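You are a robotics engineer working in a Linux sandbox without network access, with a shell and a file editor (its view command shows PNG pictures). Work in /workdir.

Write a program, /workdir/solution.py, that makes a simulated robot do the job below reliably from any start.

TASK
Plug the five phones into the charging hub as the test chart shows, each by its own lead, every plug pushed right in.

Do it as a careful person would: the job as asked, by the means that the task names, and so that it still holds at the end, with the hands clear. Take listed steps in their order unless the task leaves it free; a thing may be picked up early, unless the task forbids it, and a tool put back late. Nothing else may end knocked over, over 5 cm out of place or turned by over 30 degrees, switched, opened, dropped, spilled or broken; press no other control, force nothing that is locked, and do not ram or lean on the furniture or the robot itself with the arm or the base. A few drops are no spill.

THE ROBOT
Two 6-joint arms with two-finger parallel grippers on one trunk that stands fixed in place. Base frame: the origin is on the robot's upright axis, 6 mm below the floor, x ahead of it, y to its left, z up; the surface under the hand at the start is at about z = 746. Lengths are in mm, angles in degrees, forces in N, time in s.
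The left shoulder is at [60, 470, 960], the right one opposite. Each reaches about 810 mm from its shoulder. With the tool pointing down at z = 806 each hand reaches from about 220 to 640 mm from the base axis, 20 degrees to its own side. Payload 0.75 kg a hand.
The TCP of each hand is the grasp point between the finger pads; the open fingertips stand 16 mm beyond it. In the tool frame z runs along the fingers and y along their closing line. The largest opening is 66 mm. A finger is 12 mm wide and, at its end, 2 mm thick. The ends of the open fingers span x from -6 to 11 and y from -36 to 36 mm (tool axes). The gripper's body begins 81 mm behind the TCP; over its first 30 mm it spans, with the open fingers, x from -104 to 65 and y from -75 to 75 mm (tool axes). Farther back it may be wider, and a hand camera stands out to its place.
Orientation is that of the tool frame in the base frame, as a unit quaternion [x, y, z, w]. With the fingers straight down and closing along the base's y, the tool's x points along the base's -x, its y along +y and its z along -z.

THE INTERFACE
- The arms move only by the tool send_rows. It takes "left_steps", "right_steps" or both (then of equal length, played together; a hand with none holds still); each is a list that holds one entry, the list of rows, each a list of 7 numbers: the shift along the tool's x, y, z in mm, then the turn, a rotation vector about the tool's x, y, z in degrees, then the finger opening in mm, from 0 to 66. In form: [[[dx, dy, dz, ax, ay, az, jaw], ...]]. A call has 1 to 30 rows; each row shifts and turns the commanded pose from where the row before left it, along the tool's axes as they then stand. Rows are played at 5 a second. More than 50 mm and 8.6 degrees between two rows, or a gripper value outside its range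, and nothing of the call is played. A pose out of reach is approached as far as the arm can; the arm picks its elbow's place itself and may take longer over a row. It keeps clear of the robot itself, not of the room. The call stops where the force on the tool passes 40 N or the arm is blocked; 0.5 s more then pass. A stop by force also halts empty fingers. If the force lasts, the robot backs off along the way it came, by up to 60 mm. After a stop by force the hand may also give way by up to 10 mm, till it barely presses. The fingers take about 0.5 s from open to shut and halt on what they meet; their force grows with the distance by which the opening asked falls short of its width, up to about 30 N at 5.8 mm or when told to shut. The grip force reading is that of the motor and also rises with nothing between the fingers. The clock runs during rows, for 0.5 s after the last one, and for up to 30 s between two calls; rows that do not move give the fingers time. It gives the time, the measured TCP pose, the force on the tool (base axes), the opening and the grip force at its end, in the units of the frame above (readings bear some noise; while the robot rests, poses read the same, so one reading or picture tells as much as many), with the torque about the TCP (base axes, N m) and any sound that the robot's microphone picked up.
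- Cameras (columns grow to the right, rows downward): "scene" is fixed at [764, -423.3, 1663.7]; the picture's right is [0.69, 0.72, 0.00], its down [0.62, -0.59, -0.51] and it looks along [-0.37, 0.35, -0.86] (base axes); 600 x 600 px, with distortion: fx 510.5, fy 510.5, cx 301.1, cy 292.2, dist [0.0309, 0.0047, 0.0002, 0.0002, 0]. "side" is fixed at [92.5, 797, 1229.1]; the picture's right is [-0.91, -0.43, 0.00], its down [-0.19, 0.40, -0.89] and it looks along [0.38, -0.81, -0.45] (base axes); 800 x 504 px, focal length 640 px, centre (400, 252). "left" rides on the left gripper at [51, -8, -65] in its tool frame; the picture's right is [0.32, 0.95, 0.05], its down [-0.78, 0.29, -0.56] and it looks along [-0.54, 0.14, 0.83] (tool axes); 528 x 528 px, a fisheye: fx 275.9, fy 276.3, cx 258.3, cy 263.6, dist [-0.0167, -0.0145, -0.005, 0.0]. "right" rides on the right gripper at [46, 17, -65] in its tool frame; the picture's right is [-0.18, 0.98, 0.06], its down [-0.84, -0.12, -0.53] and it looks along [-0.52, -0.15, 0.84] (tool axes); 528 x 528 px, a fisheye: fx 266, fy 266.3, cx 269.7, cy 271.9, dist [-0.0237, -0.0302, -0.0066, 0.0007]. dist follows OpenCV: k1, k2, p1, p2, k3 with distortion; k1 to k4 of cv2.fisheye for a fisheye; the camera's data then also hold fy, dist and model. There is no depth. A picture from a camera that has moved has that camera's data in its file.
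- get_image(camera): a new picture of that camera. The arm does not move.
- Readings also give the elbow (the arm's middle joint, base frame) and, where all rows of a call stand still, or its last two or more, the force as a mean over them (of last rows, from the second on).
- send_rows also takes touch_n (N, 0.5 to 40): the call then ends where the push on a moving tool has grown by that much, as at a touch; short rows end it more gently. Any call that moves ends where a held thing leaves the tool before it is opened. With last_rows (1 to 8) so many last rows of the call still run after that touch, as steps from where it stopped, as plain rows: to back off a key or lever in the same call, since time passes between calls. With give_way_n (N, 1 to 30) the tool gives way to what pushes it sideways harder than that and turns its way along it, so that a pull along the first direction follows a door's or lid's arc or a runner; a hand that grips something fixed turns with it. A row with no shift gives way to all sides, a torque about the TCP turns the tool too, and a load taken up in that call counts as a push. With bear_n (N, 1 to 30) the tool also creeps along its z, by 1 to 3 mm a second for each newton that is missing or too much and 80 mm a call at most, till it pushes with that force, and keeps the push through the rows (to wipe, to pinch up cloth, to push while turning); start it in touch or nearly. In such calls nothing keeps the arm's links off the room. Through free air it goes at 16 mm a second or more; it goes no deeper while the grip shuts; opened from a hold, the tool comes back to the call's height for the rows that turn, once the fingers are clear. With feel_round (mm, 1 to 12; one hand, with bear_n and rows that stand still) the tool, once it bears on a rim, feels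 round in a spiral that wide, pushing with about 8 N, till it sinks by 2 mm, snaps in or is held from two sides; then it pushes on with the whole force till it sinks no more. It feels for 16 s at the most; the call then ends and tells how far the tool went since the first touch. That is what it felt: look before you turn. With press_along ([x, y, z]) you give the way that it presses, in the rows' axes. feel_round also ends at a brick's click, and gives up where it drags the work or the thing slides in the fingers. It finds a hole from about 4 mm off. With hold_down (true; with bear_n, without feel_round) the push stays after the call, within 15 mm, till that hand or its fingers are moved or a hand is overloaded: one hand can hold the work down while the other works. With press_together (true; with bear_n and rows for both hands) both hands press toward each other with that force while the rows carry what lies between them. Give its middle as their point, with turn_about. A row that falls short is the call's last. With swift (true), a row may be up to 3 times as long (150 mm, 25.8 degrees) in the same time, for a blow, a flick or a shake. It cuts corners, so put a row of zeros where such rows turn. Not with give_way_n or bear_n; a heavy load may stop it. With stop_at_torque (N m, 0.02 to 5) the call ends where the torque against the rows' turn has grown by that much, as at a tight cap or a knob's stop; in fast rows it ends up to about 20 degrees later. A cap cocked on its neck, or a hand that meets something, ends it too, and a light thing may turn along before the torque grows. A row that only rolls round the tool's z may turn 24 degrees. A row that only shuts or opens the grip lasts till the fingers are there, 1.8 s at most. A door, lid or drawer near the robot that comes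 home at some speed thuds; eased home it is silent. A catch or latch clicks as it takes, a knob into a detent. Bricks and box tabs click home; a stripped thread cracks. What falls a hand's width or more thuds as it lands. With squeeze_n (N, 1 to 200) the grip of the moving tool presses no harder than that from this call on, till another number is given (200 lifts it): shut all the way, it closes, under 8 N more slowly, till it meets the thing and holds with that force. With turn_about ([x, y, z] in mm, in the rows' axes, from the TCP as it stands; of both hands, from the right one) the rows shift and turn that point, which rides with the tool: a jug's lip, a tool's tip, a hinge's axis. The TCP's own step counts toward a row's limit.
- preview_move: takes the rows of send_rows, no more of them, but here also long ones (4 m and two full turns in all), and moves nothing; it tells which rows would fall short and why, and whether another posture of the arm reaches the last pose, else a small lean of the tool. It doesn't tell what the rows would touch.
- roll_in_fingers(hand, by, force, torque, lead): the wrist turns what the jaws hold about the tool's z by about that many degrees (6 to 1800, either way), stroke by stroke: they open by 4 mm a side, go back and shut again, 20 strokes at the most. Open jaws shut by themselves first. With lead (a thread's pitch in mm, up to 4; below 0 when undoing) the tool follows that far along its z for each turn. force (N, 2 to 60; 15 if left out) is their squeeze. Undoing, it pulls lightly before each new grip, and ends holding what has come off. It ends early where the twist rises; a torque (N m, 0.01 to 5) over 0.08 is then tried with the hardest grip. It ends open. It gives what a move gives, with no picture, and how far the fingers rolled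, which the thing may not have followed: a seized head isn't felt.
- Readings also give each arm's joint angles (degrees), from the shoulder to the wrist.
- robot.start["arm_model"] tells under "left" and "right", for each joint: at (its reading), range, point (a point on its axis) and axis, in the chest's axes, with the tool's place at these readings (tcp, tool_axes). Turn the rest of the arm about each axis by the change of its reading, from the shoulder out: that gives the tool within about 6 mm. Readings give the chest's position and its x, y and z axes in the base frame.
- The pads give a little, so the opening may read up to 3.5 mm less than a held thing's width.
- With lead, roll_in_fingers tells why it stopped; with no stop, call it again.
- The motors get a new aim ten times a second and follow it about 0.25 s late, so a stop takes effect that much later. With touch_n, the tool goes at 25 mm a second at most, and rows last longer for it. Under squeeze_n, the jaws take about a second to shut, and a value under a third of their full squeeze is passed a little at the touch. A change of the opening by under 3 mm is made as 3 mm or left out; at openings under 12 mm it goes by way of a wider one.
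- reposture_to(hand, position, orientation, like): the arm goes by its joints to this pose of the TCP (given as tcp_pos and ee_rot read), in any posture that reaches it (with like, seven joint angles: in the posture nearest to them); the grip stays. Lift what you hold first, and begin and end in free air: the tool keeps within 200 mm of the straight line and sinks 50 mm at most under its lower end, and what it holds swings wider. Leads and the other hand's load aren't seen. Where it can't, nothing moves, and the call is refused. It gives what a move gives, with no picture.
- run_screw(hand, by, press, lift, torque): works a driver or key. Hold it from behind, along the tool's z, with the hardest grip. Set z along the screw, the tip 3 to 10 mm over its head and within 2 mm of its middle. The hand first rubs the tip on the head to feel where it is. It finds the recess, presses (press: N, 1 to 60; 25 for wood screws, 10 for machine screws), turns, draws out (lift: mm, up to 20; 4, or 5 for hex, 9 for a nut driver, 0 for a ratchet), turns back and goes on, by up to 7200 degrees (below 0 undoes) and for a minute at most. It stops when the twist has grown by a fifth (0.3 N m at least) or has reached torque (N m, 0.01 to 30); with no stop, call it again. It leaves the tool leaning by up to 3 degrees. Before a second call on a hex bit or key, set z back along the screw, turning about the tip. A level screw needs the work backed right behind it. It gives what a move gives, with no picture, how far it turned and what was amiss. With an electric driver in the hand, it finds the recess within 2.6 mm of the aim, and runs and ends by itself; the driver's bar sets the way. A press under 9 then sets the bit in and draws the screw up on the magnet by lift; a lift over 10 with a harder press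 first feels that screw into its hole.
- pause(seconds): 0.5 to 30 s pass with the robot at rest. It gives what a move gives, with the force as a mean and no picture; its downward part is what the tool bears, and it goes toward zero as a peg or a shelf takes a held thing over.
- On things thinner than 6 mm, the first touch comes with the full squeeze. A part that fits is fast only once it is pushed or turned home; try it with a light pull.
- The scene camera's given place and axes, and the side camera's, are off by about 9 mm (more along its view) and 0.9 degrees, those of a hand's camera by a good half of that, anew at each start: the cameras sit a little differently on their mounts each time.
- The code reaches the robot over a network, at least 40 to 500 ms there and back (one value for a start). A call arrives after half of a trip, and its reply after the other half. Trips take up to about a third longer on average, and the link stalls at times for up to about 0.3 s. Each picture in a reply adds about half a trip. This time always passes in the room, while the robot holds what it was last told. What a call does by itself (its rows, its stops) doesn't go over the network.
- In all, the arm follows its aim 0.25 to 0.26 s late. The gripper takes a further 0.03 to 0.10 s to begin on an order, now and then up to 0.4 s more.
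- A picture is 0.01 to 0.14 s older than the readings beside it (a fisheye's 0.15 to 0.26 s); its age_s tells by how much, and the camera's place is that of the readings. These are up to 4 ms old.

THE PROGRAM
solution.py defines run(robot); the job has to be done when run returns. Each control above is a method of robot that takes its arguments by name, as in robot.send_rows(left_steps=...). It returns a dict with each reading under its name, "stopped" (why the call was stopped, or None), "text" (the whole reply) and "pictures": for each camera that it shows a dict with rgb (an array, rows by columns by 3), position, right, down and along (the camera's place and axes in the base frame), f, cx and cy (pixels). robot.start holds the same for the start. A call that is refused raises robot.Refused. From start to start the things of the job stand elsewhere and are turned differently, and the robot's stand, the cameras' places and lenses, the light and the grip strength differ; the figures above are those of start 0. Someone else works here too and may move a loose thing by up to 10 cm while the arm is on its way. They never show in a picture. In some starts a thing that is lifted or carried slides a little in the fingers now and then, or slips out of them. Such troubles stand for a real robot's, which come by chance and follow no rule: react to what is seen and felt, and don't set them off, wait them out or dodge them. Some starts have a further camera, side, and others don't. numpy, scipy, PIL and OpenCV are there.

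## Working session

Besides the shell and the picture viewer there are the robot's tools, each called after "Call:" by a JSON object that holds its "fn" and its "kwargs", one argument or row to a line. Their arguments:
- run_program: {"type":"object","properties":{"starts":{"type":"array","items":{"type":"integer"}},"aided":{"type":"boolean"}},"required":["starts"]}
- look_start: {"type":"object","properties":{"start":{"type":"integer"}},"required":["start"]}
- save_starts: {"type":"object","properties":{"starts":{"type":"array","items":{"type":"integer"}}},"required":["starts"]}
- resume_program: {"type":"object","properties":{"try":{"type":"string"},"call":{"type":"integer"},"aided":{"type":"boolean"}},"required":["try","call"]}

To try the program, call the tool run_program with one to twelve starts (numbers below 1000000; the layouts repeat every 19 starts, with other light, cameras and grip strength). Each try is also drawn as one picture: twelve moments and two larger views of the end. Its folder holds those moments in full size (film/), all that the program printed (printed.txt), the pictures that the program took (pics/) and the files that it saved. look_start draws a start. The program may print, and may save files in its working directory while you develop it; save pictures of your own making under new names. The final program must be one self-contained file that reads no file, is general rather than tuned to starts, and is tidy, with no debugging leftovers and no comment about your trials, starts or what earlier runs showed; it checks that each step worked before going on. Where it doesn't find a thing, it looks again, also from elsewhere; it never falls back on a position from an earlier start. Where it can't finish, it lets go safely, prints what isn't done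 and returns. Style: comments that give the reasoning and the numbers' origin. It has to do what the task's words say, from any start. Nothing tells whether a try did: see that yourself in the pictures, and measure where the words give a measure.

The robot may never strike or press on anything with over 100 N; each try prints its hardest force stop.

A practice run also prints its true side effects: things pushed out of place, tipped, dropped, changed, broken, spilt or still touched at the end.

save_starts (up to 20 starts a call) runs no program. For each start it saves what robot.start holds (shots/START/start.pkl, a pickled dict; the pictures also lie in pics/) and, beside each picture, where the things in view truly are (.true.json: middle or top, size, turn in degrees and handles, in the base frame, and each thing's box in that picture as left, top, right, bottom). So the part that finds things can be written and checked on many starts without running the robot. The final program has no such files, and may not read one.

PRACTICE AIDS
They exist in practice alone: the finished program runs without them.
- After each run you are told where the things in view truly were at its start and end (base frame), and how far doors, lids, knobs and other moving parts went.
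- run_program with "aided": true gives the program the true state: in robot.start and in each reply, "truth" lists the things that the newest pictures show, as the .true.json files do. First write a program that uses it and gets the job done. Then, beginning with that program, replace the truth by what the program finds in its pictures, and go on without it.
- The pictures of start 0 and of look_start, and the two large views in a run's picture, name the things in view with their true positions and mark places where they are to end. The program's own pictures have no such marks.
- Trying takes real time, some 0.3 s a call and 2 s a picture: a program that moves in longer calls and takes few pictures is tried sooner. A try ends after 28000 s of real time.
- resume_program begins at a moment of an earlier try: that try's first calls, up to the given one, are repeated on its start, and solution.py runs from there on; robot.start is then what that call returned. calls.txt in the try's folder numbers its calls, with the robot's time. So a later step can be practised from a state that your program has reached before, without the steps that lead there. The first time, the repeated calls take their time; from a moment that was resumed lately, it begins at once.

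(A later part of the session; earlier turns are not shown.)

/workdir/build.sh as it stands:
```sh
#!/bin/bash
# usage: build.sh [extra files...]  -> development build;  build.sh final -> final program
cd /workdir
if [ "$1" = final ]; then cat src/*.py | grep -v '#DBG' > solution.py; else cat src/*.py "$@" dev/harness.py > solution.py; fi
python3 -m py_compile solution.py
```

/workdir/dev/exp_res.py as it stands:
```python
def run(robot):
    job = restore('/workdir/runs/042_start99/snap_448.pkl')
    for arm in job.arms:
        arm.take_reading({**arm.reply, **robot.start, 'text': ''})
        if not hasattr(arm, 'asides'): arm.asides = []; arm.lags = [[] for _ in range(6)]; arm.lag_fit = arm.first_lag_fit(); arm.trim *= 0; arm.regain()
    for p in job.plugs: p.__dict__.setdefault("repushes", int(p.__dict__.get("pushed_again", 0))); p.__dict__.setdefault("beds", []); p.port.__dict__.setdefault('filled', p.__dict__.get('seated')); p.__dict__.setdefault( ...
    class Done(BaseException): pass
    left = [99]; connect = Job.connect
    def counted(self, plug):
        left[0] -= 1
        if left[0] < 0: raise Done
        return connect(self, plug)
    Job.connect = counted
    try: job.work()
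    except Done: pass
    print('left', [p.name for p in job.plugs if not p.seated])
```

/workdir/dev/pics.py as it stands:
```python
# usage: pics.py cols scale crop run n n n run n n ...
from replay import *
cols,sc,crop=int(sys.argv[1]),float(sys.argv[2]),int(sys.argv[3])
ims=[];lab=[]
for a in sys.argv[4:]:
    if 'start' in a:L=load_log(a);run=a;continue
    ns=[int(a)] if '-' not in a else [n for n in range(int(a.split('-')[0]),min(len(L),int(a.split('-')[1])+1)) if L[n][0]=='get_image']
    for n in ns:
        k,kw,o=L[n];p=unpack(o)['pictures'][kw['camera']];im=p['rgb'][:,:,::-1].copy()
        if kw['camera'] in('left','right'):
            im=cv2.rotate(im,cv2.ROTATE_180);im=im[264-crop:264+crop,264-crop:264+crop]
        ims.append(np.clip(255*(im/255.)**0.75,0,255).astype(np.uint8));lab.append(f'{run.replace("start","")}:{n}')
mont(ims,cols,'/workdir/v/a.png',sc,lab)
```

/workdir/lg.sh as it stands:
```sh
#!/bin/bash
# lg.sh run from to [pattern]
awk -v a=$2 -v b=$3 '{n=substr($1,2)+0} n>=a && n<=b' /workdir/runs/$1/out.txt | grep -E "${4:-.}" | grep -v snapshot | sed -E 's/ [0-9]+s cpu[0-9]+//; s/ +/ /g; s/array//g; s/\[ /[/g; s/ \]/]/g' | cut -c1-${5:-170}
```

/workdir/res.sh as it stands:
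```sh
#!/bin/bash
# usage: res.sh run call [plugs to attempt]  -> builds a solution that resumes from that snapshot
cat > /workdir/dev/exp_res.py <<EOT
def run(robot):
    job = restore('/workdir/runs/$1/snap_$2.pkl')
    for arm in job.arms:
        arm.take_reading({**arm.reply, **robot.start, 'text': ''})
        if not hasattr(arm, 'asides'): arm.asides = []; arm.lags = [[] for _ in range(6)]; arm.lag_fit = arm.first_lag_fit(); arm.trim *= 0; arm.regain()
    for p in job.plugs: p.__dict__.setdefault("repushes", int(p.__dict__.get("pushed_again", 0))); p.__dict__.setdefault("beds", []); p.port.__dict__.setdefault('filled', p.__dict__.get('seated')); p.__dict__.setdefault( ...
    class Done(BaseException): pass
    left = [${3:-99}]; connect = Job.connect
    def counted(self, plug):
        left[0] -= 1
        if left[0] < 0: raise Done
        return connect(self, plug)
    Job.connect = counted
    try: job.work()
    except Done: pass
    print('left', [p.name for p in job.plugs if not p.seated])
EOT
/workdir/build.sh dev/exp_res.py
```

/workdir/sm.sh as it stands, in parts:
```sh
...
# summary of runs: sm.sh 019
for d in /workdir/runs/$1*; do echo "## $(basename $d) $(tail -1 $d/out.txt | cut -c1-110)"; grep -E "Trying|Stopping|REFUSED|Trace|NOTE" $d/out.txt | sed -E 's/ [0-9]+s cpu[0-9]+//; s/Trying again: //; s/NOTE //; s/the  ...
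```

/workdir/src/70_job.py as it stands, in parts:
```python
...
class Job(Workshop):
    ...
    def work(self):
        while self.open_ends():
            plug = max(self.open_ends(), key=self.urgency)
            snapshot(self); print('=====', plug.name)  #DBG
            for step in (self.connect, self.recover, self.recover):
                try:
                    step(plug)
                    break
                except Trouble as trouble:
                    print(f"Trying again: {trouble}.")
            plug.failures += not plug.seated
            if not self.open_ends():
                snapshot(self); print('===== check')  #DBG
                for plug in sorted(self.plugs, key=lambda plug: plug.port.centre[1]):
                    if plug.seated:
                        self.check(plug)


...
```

```bash
cd /workdir && ./res.sh 042_start99 482
```

```text
(no output)
```

Call:
{"fn": "resume_program", "kwargs": {
  "try": "042_start99",
  "call": 482
}}

```text
start 99: the program ran to its end; ended at 1387 s after 109 calls; force stops 0; side effects: none; picture: runs/046_start99/film.png
truly, at the start (base frame, mm): red test lead middle [549.0, 332.0, 747.0]; wide red plug middle [687.0, 364.0, 750.0], turned -82.0 degrees; slim red plug middle [630.0, 216.0, 749.0], turned -146.0 degrees; white test lead middle [414.0, 259.0, 747.0]; wide white plug middle [558.0, 257.0, 750.0], turned -125.0 degrees; slim white plug middle [481.0, 135.0, 749.0], turned -117.0 degrees; blue test lead middle [368.0, -234.0, 747.0]; wide blue plug middle [506.0, -289.0, 750.0], turned -126.0 degrees; slim blue plug middle [442.0, -291.0, 749.0], turned -126.0 degrees; yellow test lead middle [402.0, 429.0, 747.0]; wide yellow plug middle [497.0, 445.0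, 750.0], turned -62.0 degrees; slim yellow plug middle [542.0, 422.0, 749.0], turned -102.0 degrees; grey test lead middle [529.0, -360.0, 749.0]; purple phone middle [581.0, -142.0, 815.0], turned -94.0 degrees; green phone middle [586.0, -57.0, 815.0], turned -94.0 degrees; orange phone middle [575.0, -227.0, 815.0], turned -94.0 degrees
truly, at the end (base frame, mm): red test lead middle [378.0, 90.0, 768.0]; wide red plug middle [445.0, 66.0, 770.0], turned -94.0 degrees; slim red plug middle [509.0, 33.0, 814.0], turned -94.0 degrees; white test lead middle [379.0, 103.0, 770.0]; wide white plug middle [441.0, 9.0, 770.0], turned -94.0 degrees; slim white plug middle [515.0, 117.0, 814.0], turned -93.0 degrees; blue test lead middle [364.0, -137.0, 766.0]; wide blue plug middle [437.0, -48.0, 770.0], turned -94.0 degrees; slim blue plug middle [498.0, -136.0, 814.0], turned -94.0 degrees; yellow test lead middle [373.0, -38.0, 769.0]; wide yellow plug middle [434.0, -104.0, 771.0], turned -94.0 degrees; slim yellow plug middle [504.0, -52.0, 814.0], turned -94.0 degrees; grey test lead middle [385.0, -256.0, 770.0]; wide grey plug middle [430.0, -161.0, 770.0], turned -94.0 degrees; slim grey plug middle [492.0, -221.0, 814.0], turned -94.0 degrees; pink phone middle [598.0, 112.0, 815.0], turned -94.0 degrees
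```

```bash
cd /workdir && grep -E "=====|NOTE|wide red|ROBOT|push (-|18|21)|Trying|Error|left" $(ls -d runs/*_start99 | tail -1)/out.txt | sed -E 's/ [0-9]+s cpu[0-9]+//; s/ +/ /g; s/np.float64//g; s/([0-9]\.[0-9][0-9])[0-9]+/\1/g' | cut -c1-90 | tail -32; ./build.sh
```

```text
[0] ===== the wide red plug
[12] push 18 [ 8.7 0.79 -0.07] [-18.5 1.01 1.8 ] 15.7
[15] ===== check
[22] NOTE check the wide grey plug True [(0.76)]
[40] gap the wide red plug [ 0.96 -1.94 0. ]
[42] gap the wide red plug [ 0.6 -2.22 0. ]
[44] gap the wide red plug [ 1.07 -1.93 0. ]
[46] gap the wide red plug [ 0.74 -2.34 0. ]
[46] NOTE check the wide red plug False [(0.95), (0.59), (1.07), (0.73)]
[48] ===== the wide red plug
[55] push -4 [ 8.43 0.04 -0.16] [ 3.64 -0.47 -0.2 ] 15.7
[56] push -8 [ 8.34 -0.11 -0.16] [7.79 0.4 0.8 ] 15.7
[57] push -12 [ 7.18 -0.01 -0.15] [7.51 1.69 2. ] 15.7
[58] push -17 [ 7. -0.06 -0.13] [15.44 -1.61 0.6 ] 15.7
[59] ROBOT: ['heard: pop']
[59] push -23 [-47.97 -41.32 -7.01] [1.4 0.09 0.2 ] 15.7
[78] ROBOT: ['heard: snap']
[79] push 18 [10.86 0.96 -0.45] [-24.15 4.65 4. ] 15.7
[82] ===== check
[89] NOTE check the wide grey plug True [(0.54)]
[107] gap the wide red plug [-0.64 -0.11 0. ]
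[109] left []
```

Call:
{"fn": "run_program", "kwargs": {
  "starts": [100,101,102,103,104,105,106,107,108,109,110,111]
}}

```text
start 100: the program ran to its end; ended at 887 s after 441 calls; force stops 0; side effects: none; picture: runs/047_start100/film.png
truly, at the start (base frame, mm): red test lead middle [531.0, 392.0, 734.0]; wide red plug middle [638.0, 346.0, 735.0], turned -87.0 degrees; slim red plug middle [654.0, 377.0, 734.0], turned -84.0 degrees; white test lead middle [422.0, 172.0, 733.0]; wide white plug middle [436.0, 306.0, 735.0], turned -1.0 degrees; slim white plug middle [497.0, 254.0, 734.0], turned -10.0 degrees; blue test lead middle [383.0, -219.0, 733.0]; wide blue plug middle [484.0, -131.0, 735.0], turned -52.0 degrees; slim blue plug middle [513.0, -259.0, 734.0], turned -109.0 degrees; yellow test lead middle [417.0, 501.0, 733.0]; wide yellow plug middle [532.0, 498.0, 735.0], turned -118.0 degrees; slim yellow plug middle [546.0, 474.0, 734.0], turned -84.0 degrees; grey test lead middle [381.0, -329.0, 733.0]; wide grey plug middle [515.0, -331.0, 735.0], turned -114.0 degrees; slim grey plug middle [475.0, -424.0, 734.0], turned -106.0 degrees; pink phone middle [594.0, 207.0, 798.0], turned -83.0 degrees
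truly, at the end (base frame, mm): red test lead middle [384.0, 153.0, 756.0]; wide red plug middle [455.0, 132.0, 754.0], turned -83.0 degrees; slim red plug middle [524.0, 116.0, 798.0], turned -83.0 degrees; white test lead middle [388.0, 159.0, 752.0]; wide white plug middle [462.0, 79.0, 754.0], turned -83.0 degrees; slim white plug middle [514.0, 197.0, 797.0], turned -83.0 degrees; blue test lead middle [400.0, -59.0, 753.0]; wide blue plug middle [468.0, 26.0, 754.0], turned -83.0 degrees; slim blue plug middle [544.0, -47.0, 797.0], turned -83.0 degrees; yellow test lead middle [417.0, -46.0, 750.0]; wide yellow plug middle [474.0, -26.0, 754.0], turned -84.0 degrees; slim yellow plug middle [534.0, 34.0, 798.0], turned -83.0 degrees; grey test lead middle [412.0, -153.0, 754.0]; wide grey plug middle [481.0, -79.0, 754.0], turned -83.0 degrees; slim grey plug middle [553.0, -129.0, 798.0], turned -82.0 degrees; pink phone middle [595.0, 207.0, 798.0], turned -83.0 degrees

start 101: the program ran to its end; ended at 980 s after 502 calls; force stops 0; side effects: none; picture: runs/047_start101/film.png
truly, at the start (base frame, mm): red test lead middle [490.0, 285.0, 751.0]; wide red plug middle [620.0, 304.0, 752.0], turned -83.0 degrees; slim red plug middle [606.0, 231.0, 751.0], turned -105.0 degrees; white test lead middle [432.0, 259.0, 750.0]; wide white plug middle [550.0, 179.0, 752.0], turned -165.0 degrees; slim white plug middle [463.0, 172.0, 751.0], turned -80.0 degrees; blue test lead middle [440.0, -311.0, 752.0]; wide blue plug middle [522.0, -330.0, 752.0], turned -151.0 degrees; slim blue plug middle [569.0, -346.0, 751.0], turned -147.0 degrees; yellow test lead middle [647.0, 413.0, 750.0]; wide yellow plug middle [756.0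, 394.0, 752.0], turned -142.0 degrees; slim yellow plug middle [737.0, 290.0, 751.0], turned -130.0 degrees; grey test lead middle [427.0, -479.0, 750.0]; wide grey plug middle [509.0, -446.0, 752.0], turned -96.0 degrees; slim grey plug middle [580.0, -477.0, 751.0], turned -77.0 degrees; green phone middle [575.0, -87.0, 815.0], turned -94.0 degrees
truly, at the end (base frame, mm): red test lead middle [362.0, -13.0, 767.0]; wide red plug middle [435.0, 32.0, 772.0], turned -94.0 degrees; slim red plug middle [500.0, 0.0, 815.0], turned -94.0 degrees; white test lead middle [371.0, 76.0, 772.0]; wide white plug middle [430.0, -22.0, 772.0], turned -95.0 degrees; slim white plug middle [506.0, 82.0, 815.0], turned -93.0 degrees; blue test lead middle [363.0, -136.0, 767.0]; wide blue plug middle [427.0, -77.0, 772.0], turned -94.0 degrees; slim blue plug middle [488.0, -163.0, 815.0], turned -94.0 degrees; yellow test lead middle [356.0, -78.0, 773.0]; wide yellow plug middle [423.0, -131.0, 772.0], turned -94.0 degrees; slim yellow plug middle [494.0, -81.0, 815.0], turned -94.0 degrees; grey test lead middle [337.0, -237.0, 771.0]; wide grey plug middle [420.0, -184.0, 772.0], turned -94.0 degrees; slim grey plug middle [482.0, -246.0, 816.0], turned -94.0 degrees; orange phone middle [563.0, -251.0, 815.0], turned -94.0 degrees

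start 102: the program ran to its end; ended at 1014 s after 491 calls; force stops 0; side effects: none; picture: runs/047_start102/film.png
truly, at the start (base frame, mm): red test lead middle [337.0, 349.0, 735.0]; wide red plug middle [421.0, 450.0, 738.0], turned -57.0 degrees; slim red plug middle [443.0, 414.0, 737.0], turned -57.0 degrees; white test lead middle [403.0, 443.0, 737.0]; wide white plug middle [523.0, 405.0, 738.0], turned -117.0 degrees; slim white plug middle [503.0, 368.0, 737.0], turned -117.0 degrees; blue test lead middle [369.0, -238.0, 735.0]; wide blue plug middle [398.0, -129.0, 738.0], turned -49.0 degrees; slim blue plug middle [472.0, -139.0, 737.0], turned -27.0 degrees; yellow test lead middle [432.0, 526.0, 735.0]; wide yellow plug middle [551.0, 482.0, 738.0], turned -102.0 degrees; slim yellow plug middle [540.0, 465.0, 737.0], turned -120.0 degrees; grey test lead middle [571.0, -255.0, 735.0]; wide grey plug middle [709.0, -285.0, 738.0], turned -122.0 degrees; slim grey plug middle [653.0, -337.0, 737.0], turned -92.0 degrees; pink phone middle [558.0, 252.0, 802.0], turned -86.0 degrees
truly, at the end (base frame, mm): red test lead middle [347.0, 120.0, 758.0]; wide red plug middle [413.0, 186.0, 758.0], turned -87.0 degrees; slim red plug middle [481.0, 162.0, 802.0], turned -86.0 degrees; white test lead middle [348.0, 211.0, 757.0]; wide white plug middle [417.0, 130.0, 758.0], turned -87.0 degrees; slim white plug middle [475.0, 246.0, 802.0], turned -85.0 degrees; blue test lead middle [346.0, -5.0, 756.0]; wide blue plug middle [420.0, 74.0, 758.0], turned -86.0 degrees; slim blue plug middle [492.0, -6.0, 802.0], turned -86.0 degrees; yellow test lead middle [346.0, 52.0, 757.0]; wide yellow plug middle [424.0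, 18.0, 759.0], turned -87.0 degrees; slim yellow plug middle [486.0, 78.0, 802.0], turned -86.0 degrees; grey test lead middle [360.0, -116.0, 757.0]; wide grey plug middle [428.0, -38.0, 758.0], turned -86.0 degrees; slim grey plug middle [497.0, -90.0, 803.0], turned -86.0 degrees; pink phone middle [559.0, 252.0, 802.0], turned -86.0 degrees

start 103: the program ran to its end; ended at 1022 s after 515 calls; force stops 0; side effects: none; picture: runs/047_start103/film.png
truly, at the start (base frame, mm): red test lead middle [509.0, 164.0, 746.0]; wide red plug middle [599.0, 205.0, 748.0], turned -68.0 degrees; slim red plug middle [661.0, 129.0, 747.0], turned -82.0 degrees; white test lead middle [286.0, 65.0, 745.0]; wide white plug middle [386.0, 168.0, 748.0], turned -38.0 degrees; slim white plug middle [398.0, 67.0, 747.0], turned -42.0 degrees; blue test lead middle [330.0, -425.0, 747.0]; wide blue plug middle [426.0, -398.0, 748.0], turned -132.0 degrees; slim blue plug middle [471.0, -436.0, 748.0], turned -101.0 degrees; yellow test lead middle [454.0, 262.0, 747.0]; wide yellow plug middle [596.0, 317.0, 748.0], turned -80.0 degrees; slim yellow plug middle [543.0, 235.0, 748.0], turned -37.0 degrees; grey test lead middle [422.0, -527.0, 746.0]; wide grey plug middle [554.0, -494.0, 748.0], turned -83.0 degrees; slim grey plug middle [542.0, -548.0, 747.0], turned -88.0 degrees; orange phone middle [554.0, -355.0, 814.0], turned -97.0 degrees
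truly, at the end (base frame, mm): red test lead middle [375.0, -20.0, 769.0]; wide red plug middle [440.0, -56.0, 769.0], turned -97.0 degrees; slim red plug middle [501.0, -90.0, 814.0], turned -95.0 degrees; white test lead middle [374.0, -16.0, 769.0]; wide white plug middle [433.0, -112.0, 769.0], turned -97.0 degrees; slim white plug middle [511.0, -4.0, 814.0], turned -97.0 degrees; blue test lead middle [345.0, -254.0, 768.0]; wide blue plug middle [427.0, -168.0, 769.0], turned -96.0 degrees; slim blue plug middle [481.0, -260.0, 814.0], turned -97.0 degrees; yellow test lead middle [347.0, -194.0, 768.0]; wide yellow plug middle [420.0, -223.0, 769.0], turned -97.0 degrees; slim yellow plug middle [491.0, -175.0, 814.0], turned -95.0 degrees; grey test lead middle [331.0, -344.0, 768.0]; wide grey plug middle [414.0, -279.0, 769.0], turned -96.0 degrees; slim grey plug middle [471.0, -345.0, 814.0], turned -97.0 degrees; orange phone middle [555.0, -355.0, 814.0], turned -97.0 degrees

start 104: the program ran to its end; ended at 998 s after 481 calls; force stops 0; side effects: none; picture: runs/047_start104/film.png
truly, at the start (base frame, mm): red test lead middle [295.0, 427.0, 740.0]; wide red plug middle [414.0, 368.0, 742.0], turned -134.0 degrees; slim red plug middle [380.0, 340.0, 741.0], turned -134.0 degrees; white test lead middle [409.0, 228.0, 740.0]; wide white plug middle [518.0, 271.0, 742.0], turned -101.0 degrees; slim white plug middle [545.0, 220.0, 741.0], turned -81.0 degrees; blue test lead middle [339.0, -173.0, 740.0]; wide blue plug middle [398.0, -262.0, 742.0], turned -117.0 degrees; slim blue plug middle [439.0, -257.0, 741.0], turned -139.0 degrees; yellow test lead middle [606.0, 363.0, 740.0]; wide yellow plug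 middle [700.0, 270.0, 742.0], turned -165.0 degrees; slim yellow plug middle [598.0, 223.0, 741.0], turned -171.0 degrees; grey test lead middle [467.0, -401.0, 740.0]; wide grey plug middle [593.0, -340.0, 742.0], turned -84.0 degrees; slim grey plug middle [585.0, -430.0, 741.0], turned -63.0 degrees; purple phone middle [582.0, -121.0, 804.0], turned -89.0 degrees
truly, at the end (base frame, mm): red test lead middle [352.0, 53.0, 759.0]; wide red plug middle [432.0, 64.0, 761.0], turned -90.0 degrees; slim red plug middle [500.0, 39.0, 803.0], turned -89.0 degrees; white test lead middle [365.0, 57.0, 761.0]; wide white plug middle [433.0, 11.0, 761.0], turned -90.0 degrees; slim white plug middle [499.0, 120.0, 803.0], turned -90.0 degrees; blue test lead middle [419.0, -35.0, 756.0]; wide blue plug middle [433.0, -43.0, 761.0], turned -89.0 degrees; slim blue plug middle [502.0, -122.0, 803.0], turned -90.0 degrees; yellow test lead middle [361.0, -72.0, 758.0]; wide yellow plug middle [434.0, -96.0, 761.0], turned -89.0 degrees; slim yellow plug middle [501.0, -42.0, 804.0], turned -89.0 degrees; grey test lead middle [363.0, -219.0, 760.0]; wide grey plug middle [435.0, -149.0, 761.0], turned -90.0 degrees; slim grey plug middle [503.0, -203.0, 804.0], turned -89.0 degrees; orange phone middle [583.0, -202.0, 804.0], turned -89.0 degrees

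start 105: the program ran to its end; ended at 901 s after 460 calls; force stops 0; side effects: none; picture: runs/047_start105/film.png
truly, at the start (base frame, mm): red test lead middle [511.0, 338.0, 740.0]; wide red plug middle [599.0, 396.0, 743.0], turned -66.0 degrees; slim red plug middle [659.0, 350.0, 742.0], turned -66.0 degrees; white test lead middle [319.0, 300.0, 742.0]; wide white plug middle [390.0, 254.0, 743.0], turned -92.0 degrees; slim white plug middle [417.0, 207.0, 742.0], turned -142.0 degrees; blue test lead middle [365.0, -265.0, 741.0]; wide blue plug middle [470.0, -191.0, 743.0], turned -64.0 degrees; slim blue plug middle [487.0, -230.0, 742.0], turned -65.0 degrees; yellow test lead middle [286.0, 574.0, 740.0]; wide yellow plug middle [390.0, 551.0, 743.0], turned -152.0 degrees; slim yellow plug middle [363.0, 454.0, 742.0], turned -172.0 degrees; grey test lead middle [427.0, -307.0, 741.0]; wide grey plug middle [555.0, -313.0, 743.0], turned -102.0 degrees; slim grey plug middle [545.0, -354.0, 742.0], turned -102.0 degrees; purple phone middle [608.0, -16.0, 806.0], turned -85.0 degrees
truly, at the end (base frame, mm): red test lead middle [387.0, 206.0, 764.0]; wide red plug middle [442.0, 164.0, 763.0], turned -85.0 degrees; slim red plug middle [512.0, 142.0, 806.0], turned -86.0 degrees; white test lead middle [373.0, 187.0, 758.0]; wide white plug middle [447.0, 109.0, 763.0], turned -86.0 degrees; slim white plug middle [504.0, 224.0, 805.0], turned -85.0 degrees; blue test lead middle [401.0, -44.0, 754.0]; wide blue plug middle [452.0, 53.0, 763.0], turned -84.0 degrees; slim blue plug middle [527.0, -23.0, 806.0], turned -85.0 degrees; yellow test lead middle [403.0, -23.0, 758.0]; wide yellow plug middle [458.0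, -2.0, 763.0], turned -85.0 degrees; slim yellow plug middle [519.0, 59.0, 806.0], turned -85.0 degrees; grey test lead middle [441.0, -79.0, 765.0]; wide grey plug middle [463.0, -58.0, 763.0], turned -84.0 degrees; slim grey plug middle [535.0, -106.0, 805.0], turned -85.0 degrees; pink phone middle [586.0, 232.0, 806.0], turned -85.0 degrees

start 106: the program ran to its end; ended at 928 s after 475 calls; force stops 0; side effects: none; picture: runs/047_start106/film.png
truly, at the start (base frame, mm): red test lead middle [549.0, 294.0, 750.0]; wide red plug middle [675.0, 304.0, 752.0], turned -56.0 degrees; slim red plug middle [665.0, 264.0, 751.0], turned -120.0 degrees; white test lead middle [353.0, 297.0, 750.0]; wide white plug middle [489.0, 337.0, 752.0], turned -94.0 degrees; slim white plug middle [460.0, 207.0, 751.0], turned -112.0 degrees; blue test lead middle [334.0, -150.0, 752.0]; wide blue plug middle [470.0, -176.0, 753.0], turned -104.0 degrees; slim blue plug middle [429.0, -177.0, 751.0], turned -58.0 degrees; yellow test lead middle [361.0, 464.0, 750.0]; wide yellow plug middle [435.0, 541.0, 752.0], turned -85.0 degrees; slim yellow plug middle [512.0, 457.0, 751.0], turned -109.0 degrees; grey test lead middle [502.0, -253.0, 750.0]; wide grey plug middle [598.0, -227.0, 752.0], turned -122.0 degrees; slim grey plug middle [640.0, -304.0, 751.0], turned -117.0 degrees; purple phone middle [582.0, -58.0, 818.0], turned -88.0 degrees
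truly, at the end (base frame, mm): red test lead middle [354.0, 154.0, 775.0]; wide red plug middle [427.0, 136.0, 773.0], turned -89.0 degrees; slim red plug middle [493.0, 112.0, 817.0], turned -88.0 degrees; white test lead middle [355.0, 167.0, 775.0]; wide white plug middle [429.0, 80.0, 772.0], turned -89.0 degrees; slim white plug middle [490.0, 198.0, 817.0], turned -88.0 degrees; blue test lead middle [412.0, 30.0, 767.0]; wide blue plug middle [431.0, 24.0, 772.0], turned -88.0 degrees; slim blue plug middle [497.0, -60.0, 818.0], turned -88.0 degrees; yellow test lead middle [363.0, -34.0, 769.0]; wide yellow plug middle [432.0, -31.0, 773.0], turned -89.0 degrees; slim yellow plug middle [495.0, 26.0, 817.0], turned -88.0 degrees; grey test lead middle [363.0, -168.0, 772.0]; wide grey plug middle [433.0, -88.0, 773.0], turned -88.0 degrees; slim grey plug middle [500.0, -146.0, 818.0], turned -88.0 degrees; pink phone middle [575.0, 200.0, 818.0], turned -88.0 degrees

start 107: the program ran to its end; ended at 916 s after 471 calls; force stops 0; side effects: none; picture: runs/047_start107/film.png
truly, at the start (base frame, mm): red test lead middle [564.0, 362.0, 736.0]; wide red plug middle [665.0, 351.0, 738.0], turned -151.0 degrees; slim red plug middle [677.0, 292.0, 737.0], turned -135.0 degrees; white test lead middle [506.0, 247.0, 736.0]; wide white plug middle [661.0, 231.0, 738.0], turned -110.0 degrees; slim white plug middle [575.0, 209.0, 737.0], turned -63.0 degrees; blue test lead middle [283.0, -116.0, 735.0]; wide blue plug middle [418.0, -132.0, 738.0], turned -101.0 degrees; slim blue plug middle [347.0, -219.0, 737.0], turned -171.0 degrees; yellow test lead middle [349.0, 421.0, 735.0]; wide yellow plug middle [494.0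, 485.0, 738.0], turned -74.0 degrees; slim yellow plug middle [445.0, 363.0, 737.0], turned -74.0 degrees; grey test lead middle [434.0, -406.0, 736.0]; wide grey plug middle [524.0, -343.0, 738.0], turned -66.0 degrees; slim grey plug middle [572.0, -368.0, 737.0], turned -68.0 degrees; purple phone middle [590.0, -139.0, 804.0], turned -95.0 degrees
truly, at the end (base frame, mm): red test lead middle [382.0, 34.0, 752.0]; wide red plug middle [458.0, 71.0, 758.0], turned -95.0 degrees; slim red plug middle [521.0, 39.0, 804.0], turned -95.0 degrees; white test lead middle [391.0, 110.0, 759.0]; wide white plug middle [454.0, 15.0, 758.0], turned -95.0 degrees; slim white plug middle [528.0, 125.0, 803.0], turned -94.0 degrees; blue test lead middle [364.0, -113.0, 757.0]; wide blue plug middle [449.0, -41.0, 758.0], turned -95.0 degrees; slim blue plug middle [506.0, -132.0, 803.0], turned -95.0 degrees; yellow test lead middle [377.0, -37.0, 759.0]; wide yellow plug middle [444.0, -96.0, 758.0], turned -95.0 degrees; slim yellow plug middle [513.0, -46.0, 803.0], turned -94.0 degrees; grey test lead middle [355.0, -210.0, 757.0]; wide grey plug middle [439.0, -152.0, 758.0], turned -95.0 degrees; slim grey plug middle [498.0, -218.0, 803.0], turned -94.0 degrees; orange phone middle [583.0, -224.0, 804.0], turned -95.0 degrees

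start 108: the program ran to its end; ended at 1294 s after 656 calls; force stops 0; side effects: none; picture: runs/047_start108/film.png
truly, at the start (base frame, mm): red test lead middle [297.0, 490.0, 749.0]; wide red plug middle [416.0, 449.0, 751.0], turned -114.0 degrees; slim red plug middle [399.0, 410.0, 750.0], turned -116.0 degrees; white test lead middle [403.0, 362.0, 749.0]; wide white plug middle [526.0, 382.0, 751.0], turned -118.0 degrees; slim white plug middle [526.0, 334.0, 750.0], turned -91.0 degrees; blue test lead middle [472.0, -190.0, 749.0]; wide blue plug middle [573.0, -174.0, 751.0], turned -133.0 degrees; slim blue plug middle [607.0, -230.0, 750.0], turned -109.0 degrees; yellow test lead middle [427.0, 466.0, 749.0]; wide yellow plug middle [535.0, 463.0, 751.0], turned -72.0 degrees; slim yellow plug middle [549.0, 423.0, 750.0], turned -72.0 degrees; grey test lead middle [369.0, -300.0, 749.0]; wide grey plug middle [484.0, -300.0, 751.0], turned -138.0 degrees; slim grey plug middle [485.0, -376.0, 750.0], turned -117.0 degrees; purple phone middle [527.0, -6.0, 817.0], turned -86.0 degrees
truly, at the end (base frame, mm): red test lead middle [285.0, 172.0, 776.0]; wide red plug middle [369.0, 174.0, 770.0], turned -86.0 degrees; slim red plug middle [431.0, 161.0, 817.0], turned -87.0 degrees; white test lead middle [296.0, 208.0, 772.0]; wide white plug middle [372.0, 123.0, 769.0], turned -87.0 degrees; slim white plug middle [426.0, 246.0, 816.0], turned -86.0 degrees; blue test lead middle [301.0, -14.0, 769.0]; wide blue plug middle [375.0, 70.0, 769.0], turned -86.0 degrees; slim blue plug middle [442.0, -11.0, 817.0], turned -86.0 degrees; yellow test lead middle [327.0, 112.0, 772.0]; wide yellow plug middle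 [378.0, 19.0, 770.0], turned -89.0 degrees; slim yellow plug middle [437.0, 74.0, 816.0], turned -85.0 degrees; grey test lead middle [316.0, -122.0, 770.0]; wide grey plug middle [382.0, -33.0, 769.0], turned -86.0 degrees; slim grey plug middle [448.0, -97.0, 817.0], turned -86.0 degrees; pink phone middle [511.0, 252.0, 817.0], turned -86.0 degrees

start 109: the program ran to its end; ended at 1053 s after 444 calls; force stops 0; side effects: none; picture: runs/047_start109/film.png
truly, at the start (base frame, mm): red test lead middle [353.0, 317.0, 733.0]; wide red plug middle [485.0, 335.0, 734.0], turned -64.0 degrees; slim red plug middle [445.0, 349.0, 734.0], turned -124.0 degrees; white test lead middle [331.0, 202.0, 732.0]; wide white plug middle [459.0, 212.0, 734.0], turned -106.0 degrees; slim white plug middle [435.0, 116.0, 734.0], turned -132.0 degrees; blue test lead middle [346.0, -319.0, 732.0]; wide blue plug middle [502.0, -344.0, 734.0], turned -109.0 degrees; slim blue plug middle [405.0, -333.0, 734.0], turned -53.0 degrees; yellow test lead middle [484.0, 253.0, 733.0]; wide yellow plug middle [640.0, 281.0, 734.0], turned -84.0 degrees; slim yellow plug middle [554.0, 249.0, 734.0], turned -61.0 degrees; grey test lead middle [341.0, -475.0, 733.0]; wide grey plug middle [436.0, -387.0, 734.0], turned -40.0 degrees; slim grey plug middle [451.0, -441.0, 734.0], turned -71.0 degrees; pink phone middle [552.0, 112.0, 798.0], turned -91.0 degrees
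truly, at the end (base frame, mm): red test lead middle [329.0, 10.0, 754.0]; wide red plug middle [405.0, 50.0, 753.0], turned -92.0 degrees; slim red plug middle [469.0, 31.0, 798.0], turned -91.0 degrees; white test lead middle [338.0, 91.0, 753.0]; wide white plug middle [404.0, -1.0, 753.0], turned -91.0 degrees; slim white plug middle [470.0, 113.0, 798.0], turned -91.0 degrees; blue test lead middle [340.0, -126.0, 758.0]; wide blue plug middle [403.0, -52.0, 753.0], turned -91.0 degrees; slim blue plug middle [465.0, -137.0, 798.0], turned -91.0 degrees; yellow test lead middle [326.0, -82.0, 752.0]; wide yellow plug middle [402.0, -103.0, 753.0], turned -90.0 degrees; slim yellow plug middle [467.0, -53.0, 798.0], turned -91.0 degrees; grey test lead middle [332.0, -160.0, 762.0]; wide grey plug middle [401.0, -154.0, 753.0], turned -92.0 degrees; slim grey plug middle [464.0, -220.0, 798.0], turned -91.0 degrees; orange phone middle [546.0, -222.0, 798.0], turned -91.0 degrees

start 110: the program ran to its end; ended at 1238 s after 550 calls; force stops 0; side effects: none; picture: runs/047_start110/film.png
truly, at the start (base frame, mm): red test lead middle [443.0, 334.0, 737.0]; wide red plug middle [569.0, 313.0, 739.0], turned -109.0 degrees; slim red plug middle [554.0, 273.0, 738.0], turned -109.0 degrees; white test lead middle [377.0, 287.0, 738.0]; wide white plug middle [438.0, 222.0, 739.0], turned -146.0 degrees; slim white plug middle [499.0, 214.0, 738.0], turned -134.0 degrees; blue test lead middle [360.0, -279.0, 737.0]; wide blue plug middle [480.0, -246.0, 739.0], turned -77.0 degrees; slim blue plug middle [490.0, -287.0, 738.0], turned -77.0 degrees; yellow test lead middle [358.0, 425.0, 737.0]; wide yellow plug middle [484.0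, 438.0, 739.0], turned -100.0 degrees; slim yellow plug middle [482.0, 402.0, 738.0], turned -98.0 degrees; grey test lead middle [307.0, -481.0, 736.0]; wide grey plug middle [442.0, -406.0, 739.0], turned -77.0 degrees; slim grey plug middle [402.0, -524.0, 738.0], turned -39.0 degrees; purple phone middle [561.0, -140.0, 800.0], turned -86.0 degrees
truly, at the end (base frame, mm): red test lead middle [356.0, 66.0, 763.0]; wide red plug middle [401.0, 38.0, 758.0], turned -87.0 degrees; slim red plug middle [471.0, 16.0, 800.0], turned -86.0 degrees; white test lead middle [338.0, 71.0, 751.0]; wide white plug middle [405.0, -16.0, 758.0], turned -87.0 degrees; slim white plug middle [466.0, 96.0, 800.0], turned -86.0 degrees; blue test lead middle [338.0, -151.0, 756.0]; wide blue plug middle [408.0, -70.0, 758.0], turned -84.0 degrees; slim blue plug middle [482.0, -145.0, 800.0], turned -86.0 degrees; yellow test lead middle [342.0, -71.0, 759.0]; wide yellow plug middle [412.0, -123.0, 759.0], turned -86.0 degrees; slim yellow plug middle [477.0, -65.0, 800.0], turned -86.0 degrees; grey test lead middle [346.0, -243.0, 757.0]; wide grey plug middle [416.0, -176.0, 758.0], turned -86.0 degrees; slim grey plug middle [488.0, -226.0, 800.0], turned -84.0 degrees; orange phone middle [567.0, -220.0, 800.0], turned -86.0 degrees

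start 111: the program ran to its end; ended at 1058 s after 531 calls; force stops 0; side effects: none; picture: runs/047_start111/film.png
truly, at the start (base frame, mm): red test lead middle [336.0, 198.0, 750.0]; wide red plug middle [469.0, 235.0, 752.0], turned -89.0 degrees; slim red plug middle [452.0, 180.0, 751.0], turned -76.0 degrees; white test lead middle [419.0, 274.0, 751.0]; wide white plug middle [518.0, 246.0, 752.0], turned -107.0 degrees; slim white plug middle [535.0, 196.0, 751.0], turned -106.0 degrees; blue test lead middle [282.0, -165.0, 750.0]; wide blue plug middle [419.0, -252.0, 752.0], turned -122.0 degrees; slim blue plug middle [291.0, -239.0, 751.0], turned -101.0 degrees; yellow test lead middle [578.0, 326.0, 750.0]; wide yellow plug middle [646.0, 213.0, 752.0], turned -166.0 degrees; slim yellow plug middle [618.0, 221.0, 751.0], turned -125.0 degrees; grey test lead middle [297.0, -317.0, 750.0]; wide grey plug middle [392.0, -334.0, 752.0], turned -56.0 degrees; slim grey plug middle [424.0, -329.0, 751.0], turned -125.0 degrees; purple phone middle [519.0, -167.0, 815.0], turned -96.0 degrees
truly, at the end (base frame, mm): red test lead middle [312.0, -6.0, 770.0]; wide red plug middle [392.0, 34.0, 771.0], turned -96.0 degrees; slim red plug middle [455.0, 4.0, 814.0], turned -96.0 degrees; white test lead middle [331.0, 77.0, 770.0]; wide white plug middle [386.0, -18.0, 771.0], turned -96.0 degrees; slim white plug middle [463.0, 85.0, 814.0], turned -94.0 degrees; blue test lead middle [295.0, -136.0, 770.0]; wide blue plug middle [381.0, -71.0, 771.0], turned -96.0 degrees; slim blue plug middle [439.0, -159.0, 814.0], turned -96.0 degrees; yellow test lead middle [322.0, -49.0, 770.0]; wide yellow plug middle [376.0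, -123.0, 771.0], turned -98.0 degrees; slim yellow plug middle [447.0, -78.0, 814.0], turned -94.0 degrees; grey test lead middle [291.0, -245.0, 769.0]; wide grey plug middle [370.0, -176.0, 771.0], turned -96.0 degrees; slim grey plug middle [431.0, -241.0, 814.0], turned -94.0 degrees; orange phone middle [511.0, -248.0, 815.0], turned -96.0 degrees
```

```bash
cd /workdir && cp -r src src_047; for d in runs/047*; do echo "## $(basename $d) $(tail -1 $d/out.txt | cut -c1-40)"; grep -E "Trying|Stopping|REFUSED|Trace|NOTE (missed|check|blocked|haul|nudge)|pop|thud" $d/out.txt | sed -E 's/ [0-9]+s cpu[0-9]+//; s/Trying again: //; s/NOTE //; s/the //g; s/ plug//; s/ +/ /g; s/np.float64//g; s/([0-9]\.[0-9])[0-9]+/\1/g' | cut -c1-70 | head -8; done
```

```text
## 047_start100 [441 887s cpu90] All five phones are plu
## 047_start101 [502 980s cpu100] All five phones are pl
## 047_start102 [491 1014s cpu97] All five phones are pl
[189] blocked [3.9 1.5 7.8] [-9.5 0.6 14.4]
[191] slim yellow is hemmed in.
[433] check slim blue False [(0.3), (0.4), (0.3), (0.2)]
## 047_start103 [515 1022s cpu98] All five phones are pl
## 047_start104 [481 998s cpu103] All five phones are pl
[440] check slim white False [(0.8), (1.3), (1.0), (1.0)]
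## 047_start105 [460 901s cpu89] All five phones are plu
[231] slim white has shifted in fingers.
## 047_start106 [475 928s cpu86] All five phones are plu
[293] haul slim red [667.8 268.2 752.7] [486.5 280.8 752.7] 0 [340.9 3
## 047_start107 [471 916s cpu97] All five phones are plu
## 047_start108 [656 1294s cpu101] All five phones are p
[378] wide yellow has been moved.
[383] wide yellow has been moved.
[392] haul wide yellow [350.0 360.4 750.9] [345.9 338.5 750.9] 75 [401
[408] haul wide yellow [350.0 360.1 750.9] [331.9 303.5 750.9] 60 [387
[424] haul wide yellow [350.0 360.2 750.9] [290.9 268.5 750.9] 30 [347
[440] haul wide yellow [350.0 360.2 750.9] [271.9 255.5 750.9] 45 [328
[456] haul wide yellow [350.0 360.0 750.9] [313.9 283.5 750.9] 45 [369
[463] wide yellow does not stay where it can be taken.
## 047_start109 [444 1053s cpu91] All five phones are pl
## 047_start110 [550 1238s cpu110] All five phones are p
[449] check wide grey False [(0.6), (0.7), (0.7), (1.1)]
[511] check slim white False [(0.4), (0.7), (0.2), (0.5)]
## 047_start111 [531 1058s cpu115] All five phones are p
[408] missed slim grey [-0.9 0. ] [ 1.4 -0.3 -0.4]
[472] check wide blue False [(0.3), (0.3), (0.0), (0.6)]
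```

```bash
cd /workdir && grep "stock.*yellow" runs/047_start108/out.txt | cut -c1-100; ./lg.sh 047_start108 335 560 "=====|spot|Trying|pick|snap'|put down|hauled" 150 | head -42; cd dev; python3 pics.py 3 1.3 200 047_start108 $(../lg.sh 047_start108 370 470 " spot " | sed -E 's/^\[([0-9]+)\].*/\1/' | sed -n '1p;$p') 378
```

```text
[110 193s cpu41] stock the wide yellow plug [538.16 461.45 750.98] 0.82 0.89
[110 193s cpu41] stock the slim yellow plug [552.82 421.77 750.98] 0.78 0.92
[343] ROBOT: ['heard: snap']
[348] ===== the wide yellow plug
[351] spot True [(0.79, 0.78, 1.03, 447.0, 357.0, 73)]
[353] spot True [(0.87, 0.8, 1.0, 448.0, 360.0, 73)]
[356] pick left gaps 3.0 6.0 hue [0.99 1.] z [-0.5 0. -0.87] q [1. 33. 103. 36. 59. -127.]
[367] NOTE put down the wide yellow plug [350. 360. 750.98] 75 0 1.0
[376] spot True [(0.82, 0.75, 0.98, 350.0, 360.0, 80)]
[378] pick left gaps 6.0 6.0 hue [0.21 1.] z [0.52 0. -0.86] q [38. 24. 121. -32. 56. 144.]
[378] Trying again: the wide yellow plug has been moved.
[378] ===== the wide yellow plug
[381] spot True [(0.84, 0.77, 0.99, 350.0, 360.0, 79)]
[383] pick left gaps 6.0 6.0 hue [0.22 1.] z [0.52 0. -0.86] q [38. 24. 122. -33. 56. 144.]
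[383] Trying again: the wide yellow plug has been moved.
[383] ===== the wide yellow plug
[386] spot True [(0.84, 0.77, 1.0, 350.0, 360.0, 79)]
[402] spot True [(0.85, 0.78, 1.0, 350.0, 360.0, 79)]
[418] spot True [(0.85, 0.76, 0.99, 350.0, 360.0, 79)]
[434] spot True [(0.84, 0.77, 1.0, 350.0, 360.0, 79)]
[450] spot True [(0.83, 0.76, 1.0, 350.0, 360.0, 79)]
[463] Trying again: the wide yellow plug does not stay where it can be taken.
[463] ===== the wide yellow plug
[466] spot True [(0.83, 0.75, 1.0, 350.0, 360.0, 79)]
[482] spot True [(0.82, 0.74, 1.0, 350.0, 360.0, 79)]
[494] hauled 2.4
[499] spot True [(0.83, 0.8, 1.05, 369.0, 464.0, 129)]
[501] spot True [(0.87, 0.79, 1.06, 368.0, 465.0, 128)]
[503] pick left gaps 6.0 6.0 hue [0.3 1.] z [0.52 -0. -0.86] q [13. 29. 112. -19. 66. 156.]
```

View /workdir/v/a.png

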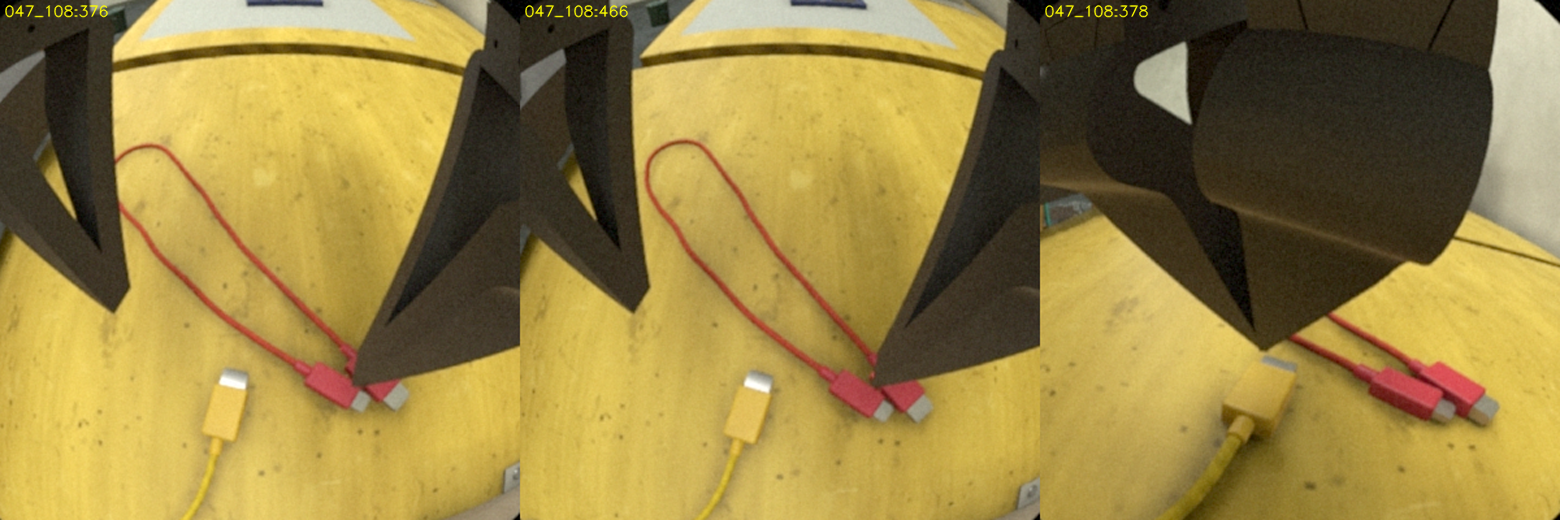

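```bash
cd /workdir && ./lg.sh 047_start108 386 560 "shut|hauled|put down|Trying" 100 | head -14; grep -h -A8 "NOTE haul" runs/03[3-9]*/out.txt runs/04*/out.txt | grep -E " shut|hauled" | awk '{printf "%s%s ", ($4=="hauled"?"->":""), $NF}'
```

```text
[397] shut [-0.85 0.33 -0.48] 12.0
[413] shut [-0.48 0.78 -0.3] 12.0
[429] shut [-0.46 0.71 -0.43] 11.6
[445] shut [-0.04 1.02 -0.45] 13.4
[461] shut [-0.34 1.23 -0.36] 8.8
[463] Trying again: the wide yellow plug does not stay where it can be taken.
[477] shut [-0.42 0.65 -0.37] 12.0
[493] shut [-0.01 0.37 -0.48] 2.6
[494] hauled 2.4
[507] shut [-0.62 -0.35 0.44] 14.4
3.2 ->3.2 15.5 3.1 ->3.1 2.5 3.2 ->3.2 14.5 3.2 ->3.2 7.0 3.2 ->3.2 11.3 3.2 ->3.2 15.5 0.0 2.8 ->2.8 3.1 ->3.1 11.4 2.7 ->2.7 3.1 ->3.1 15.6 9.5 3.1 ->3.1 11.2 9.4 3.1 ->3.1 3.3 ->3.3 11.5 12.0 12.0 11.6 13.4 8.8 12.0 2.6 ->2.4 14.4 
```

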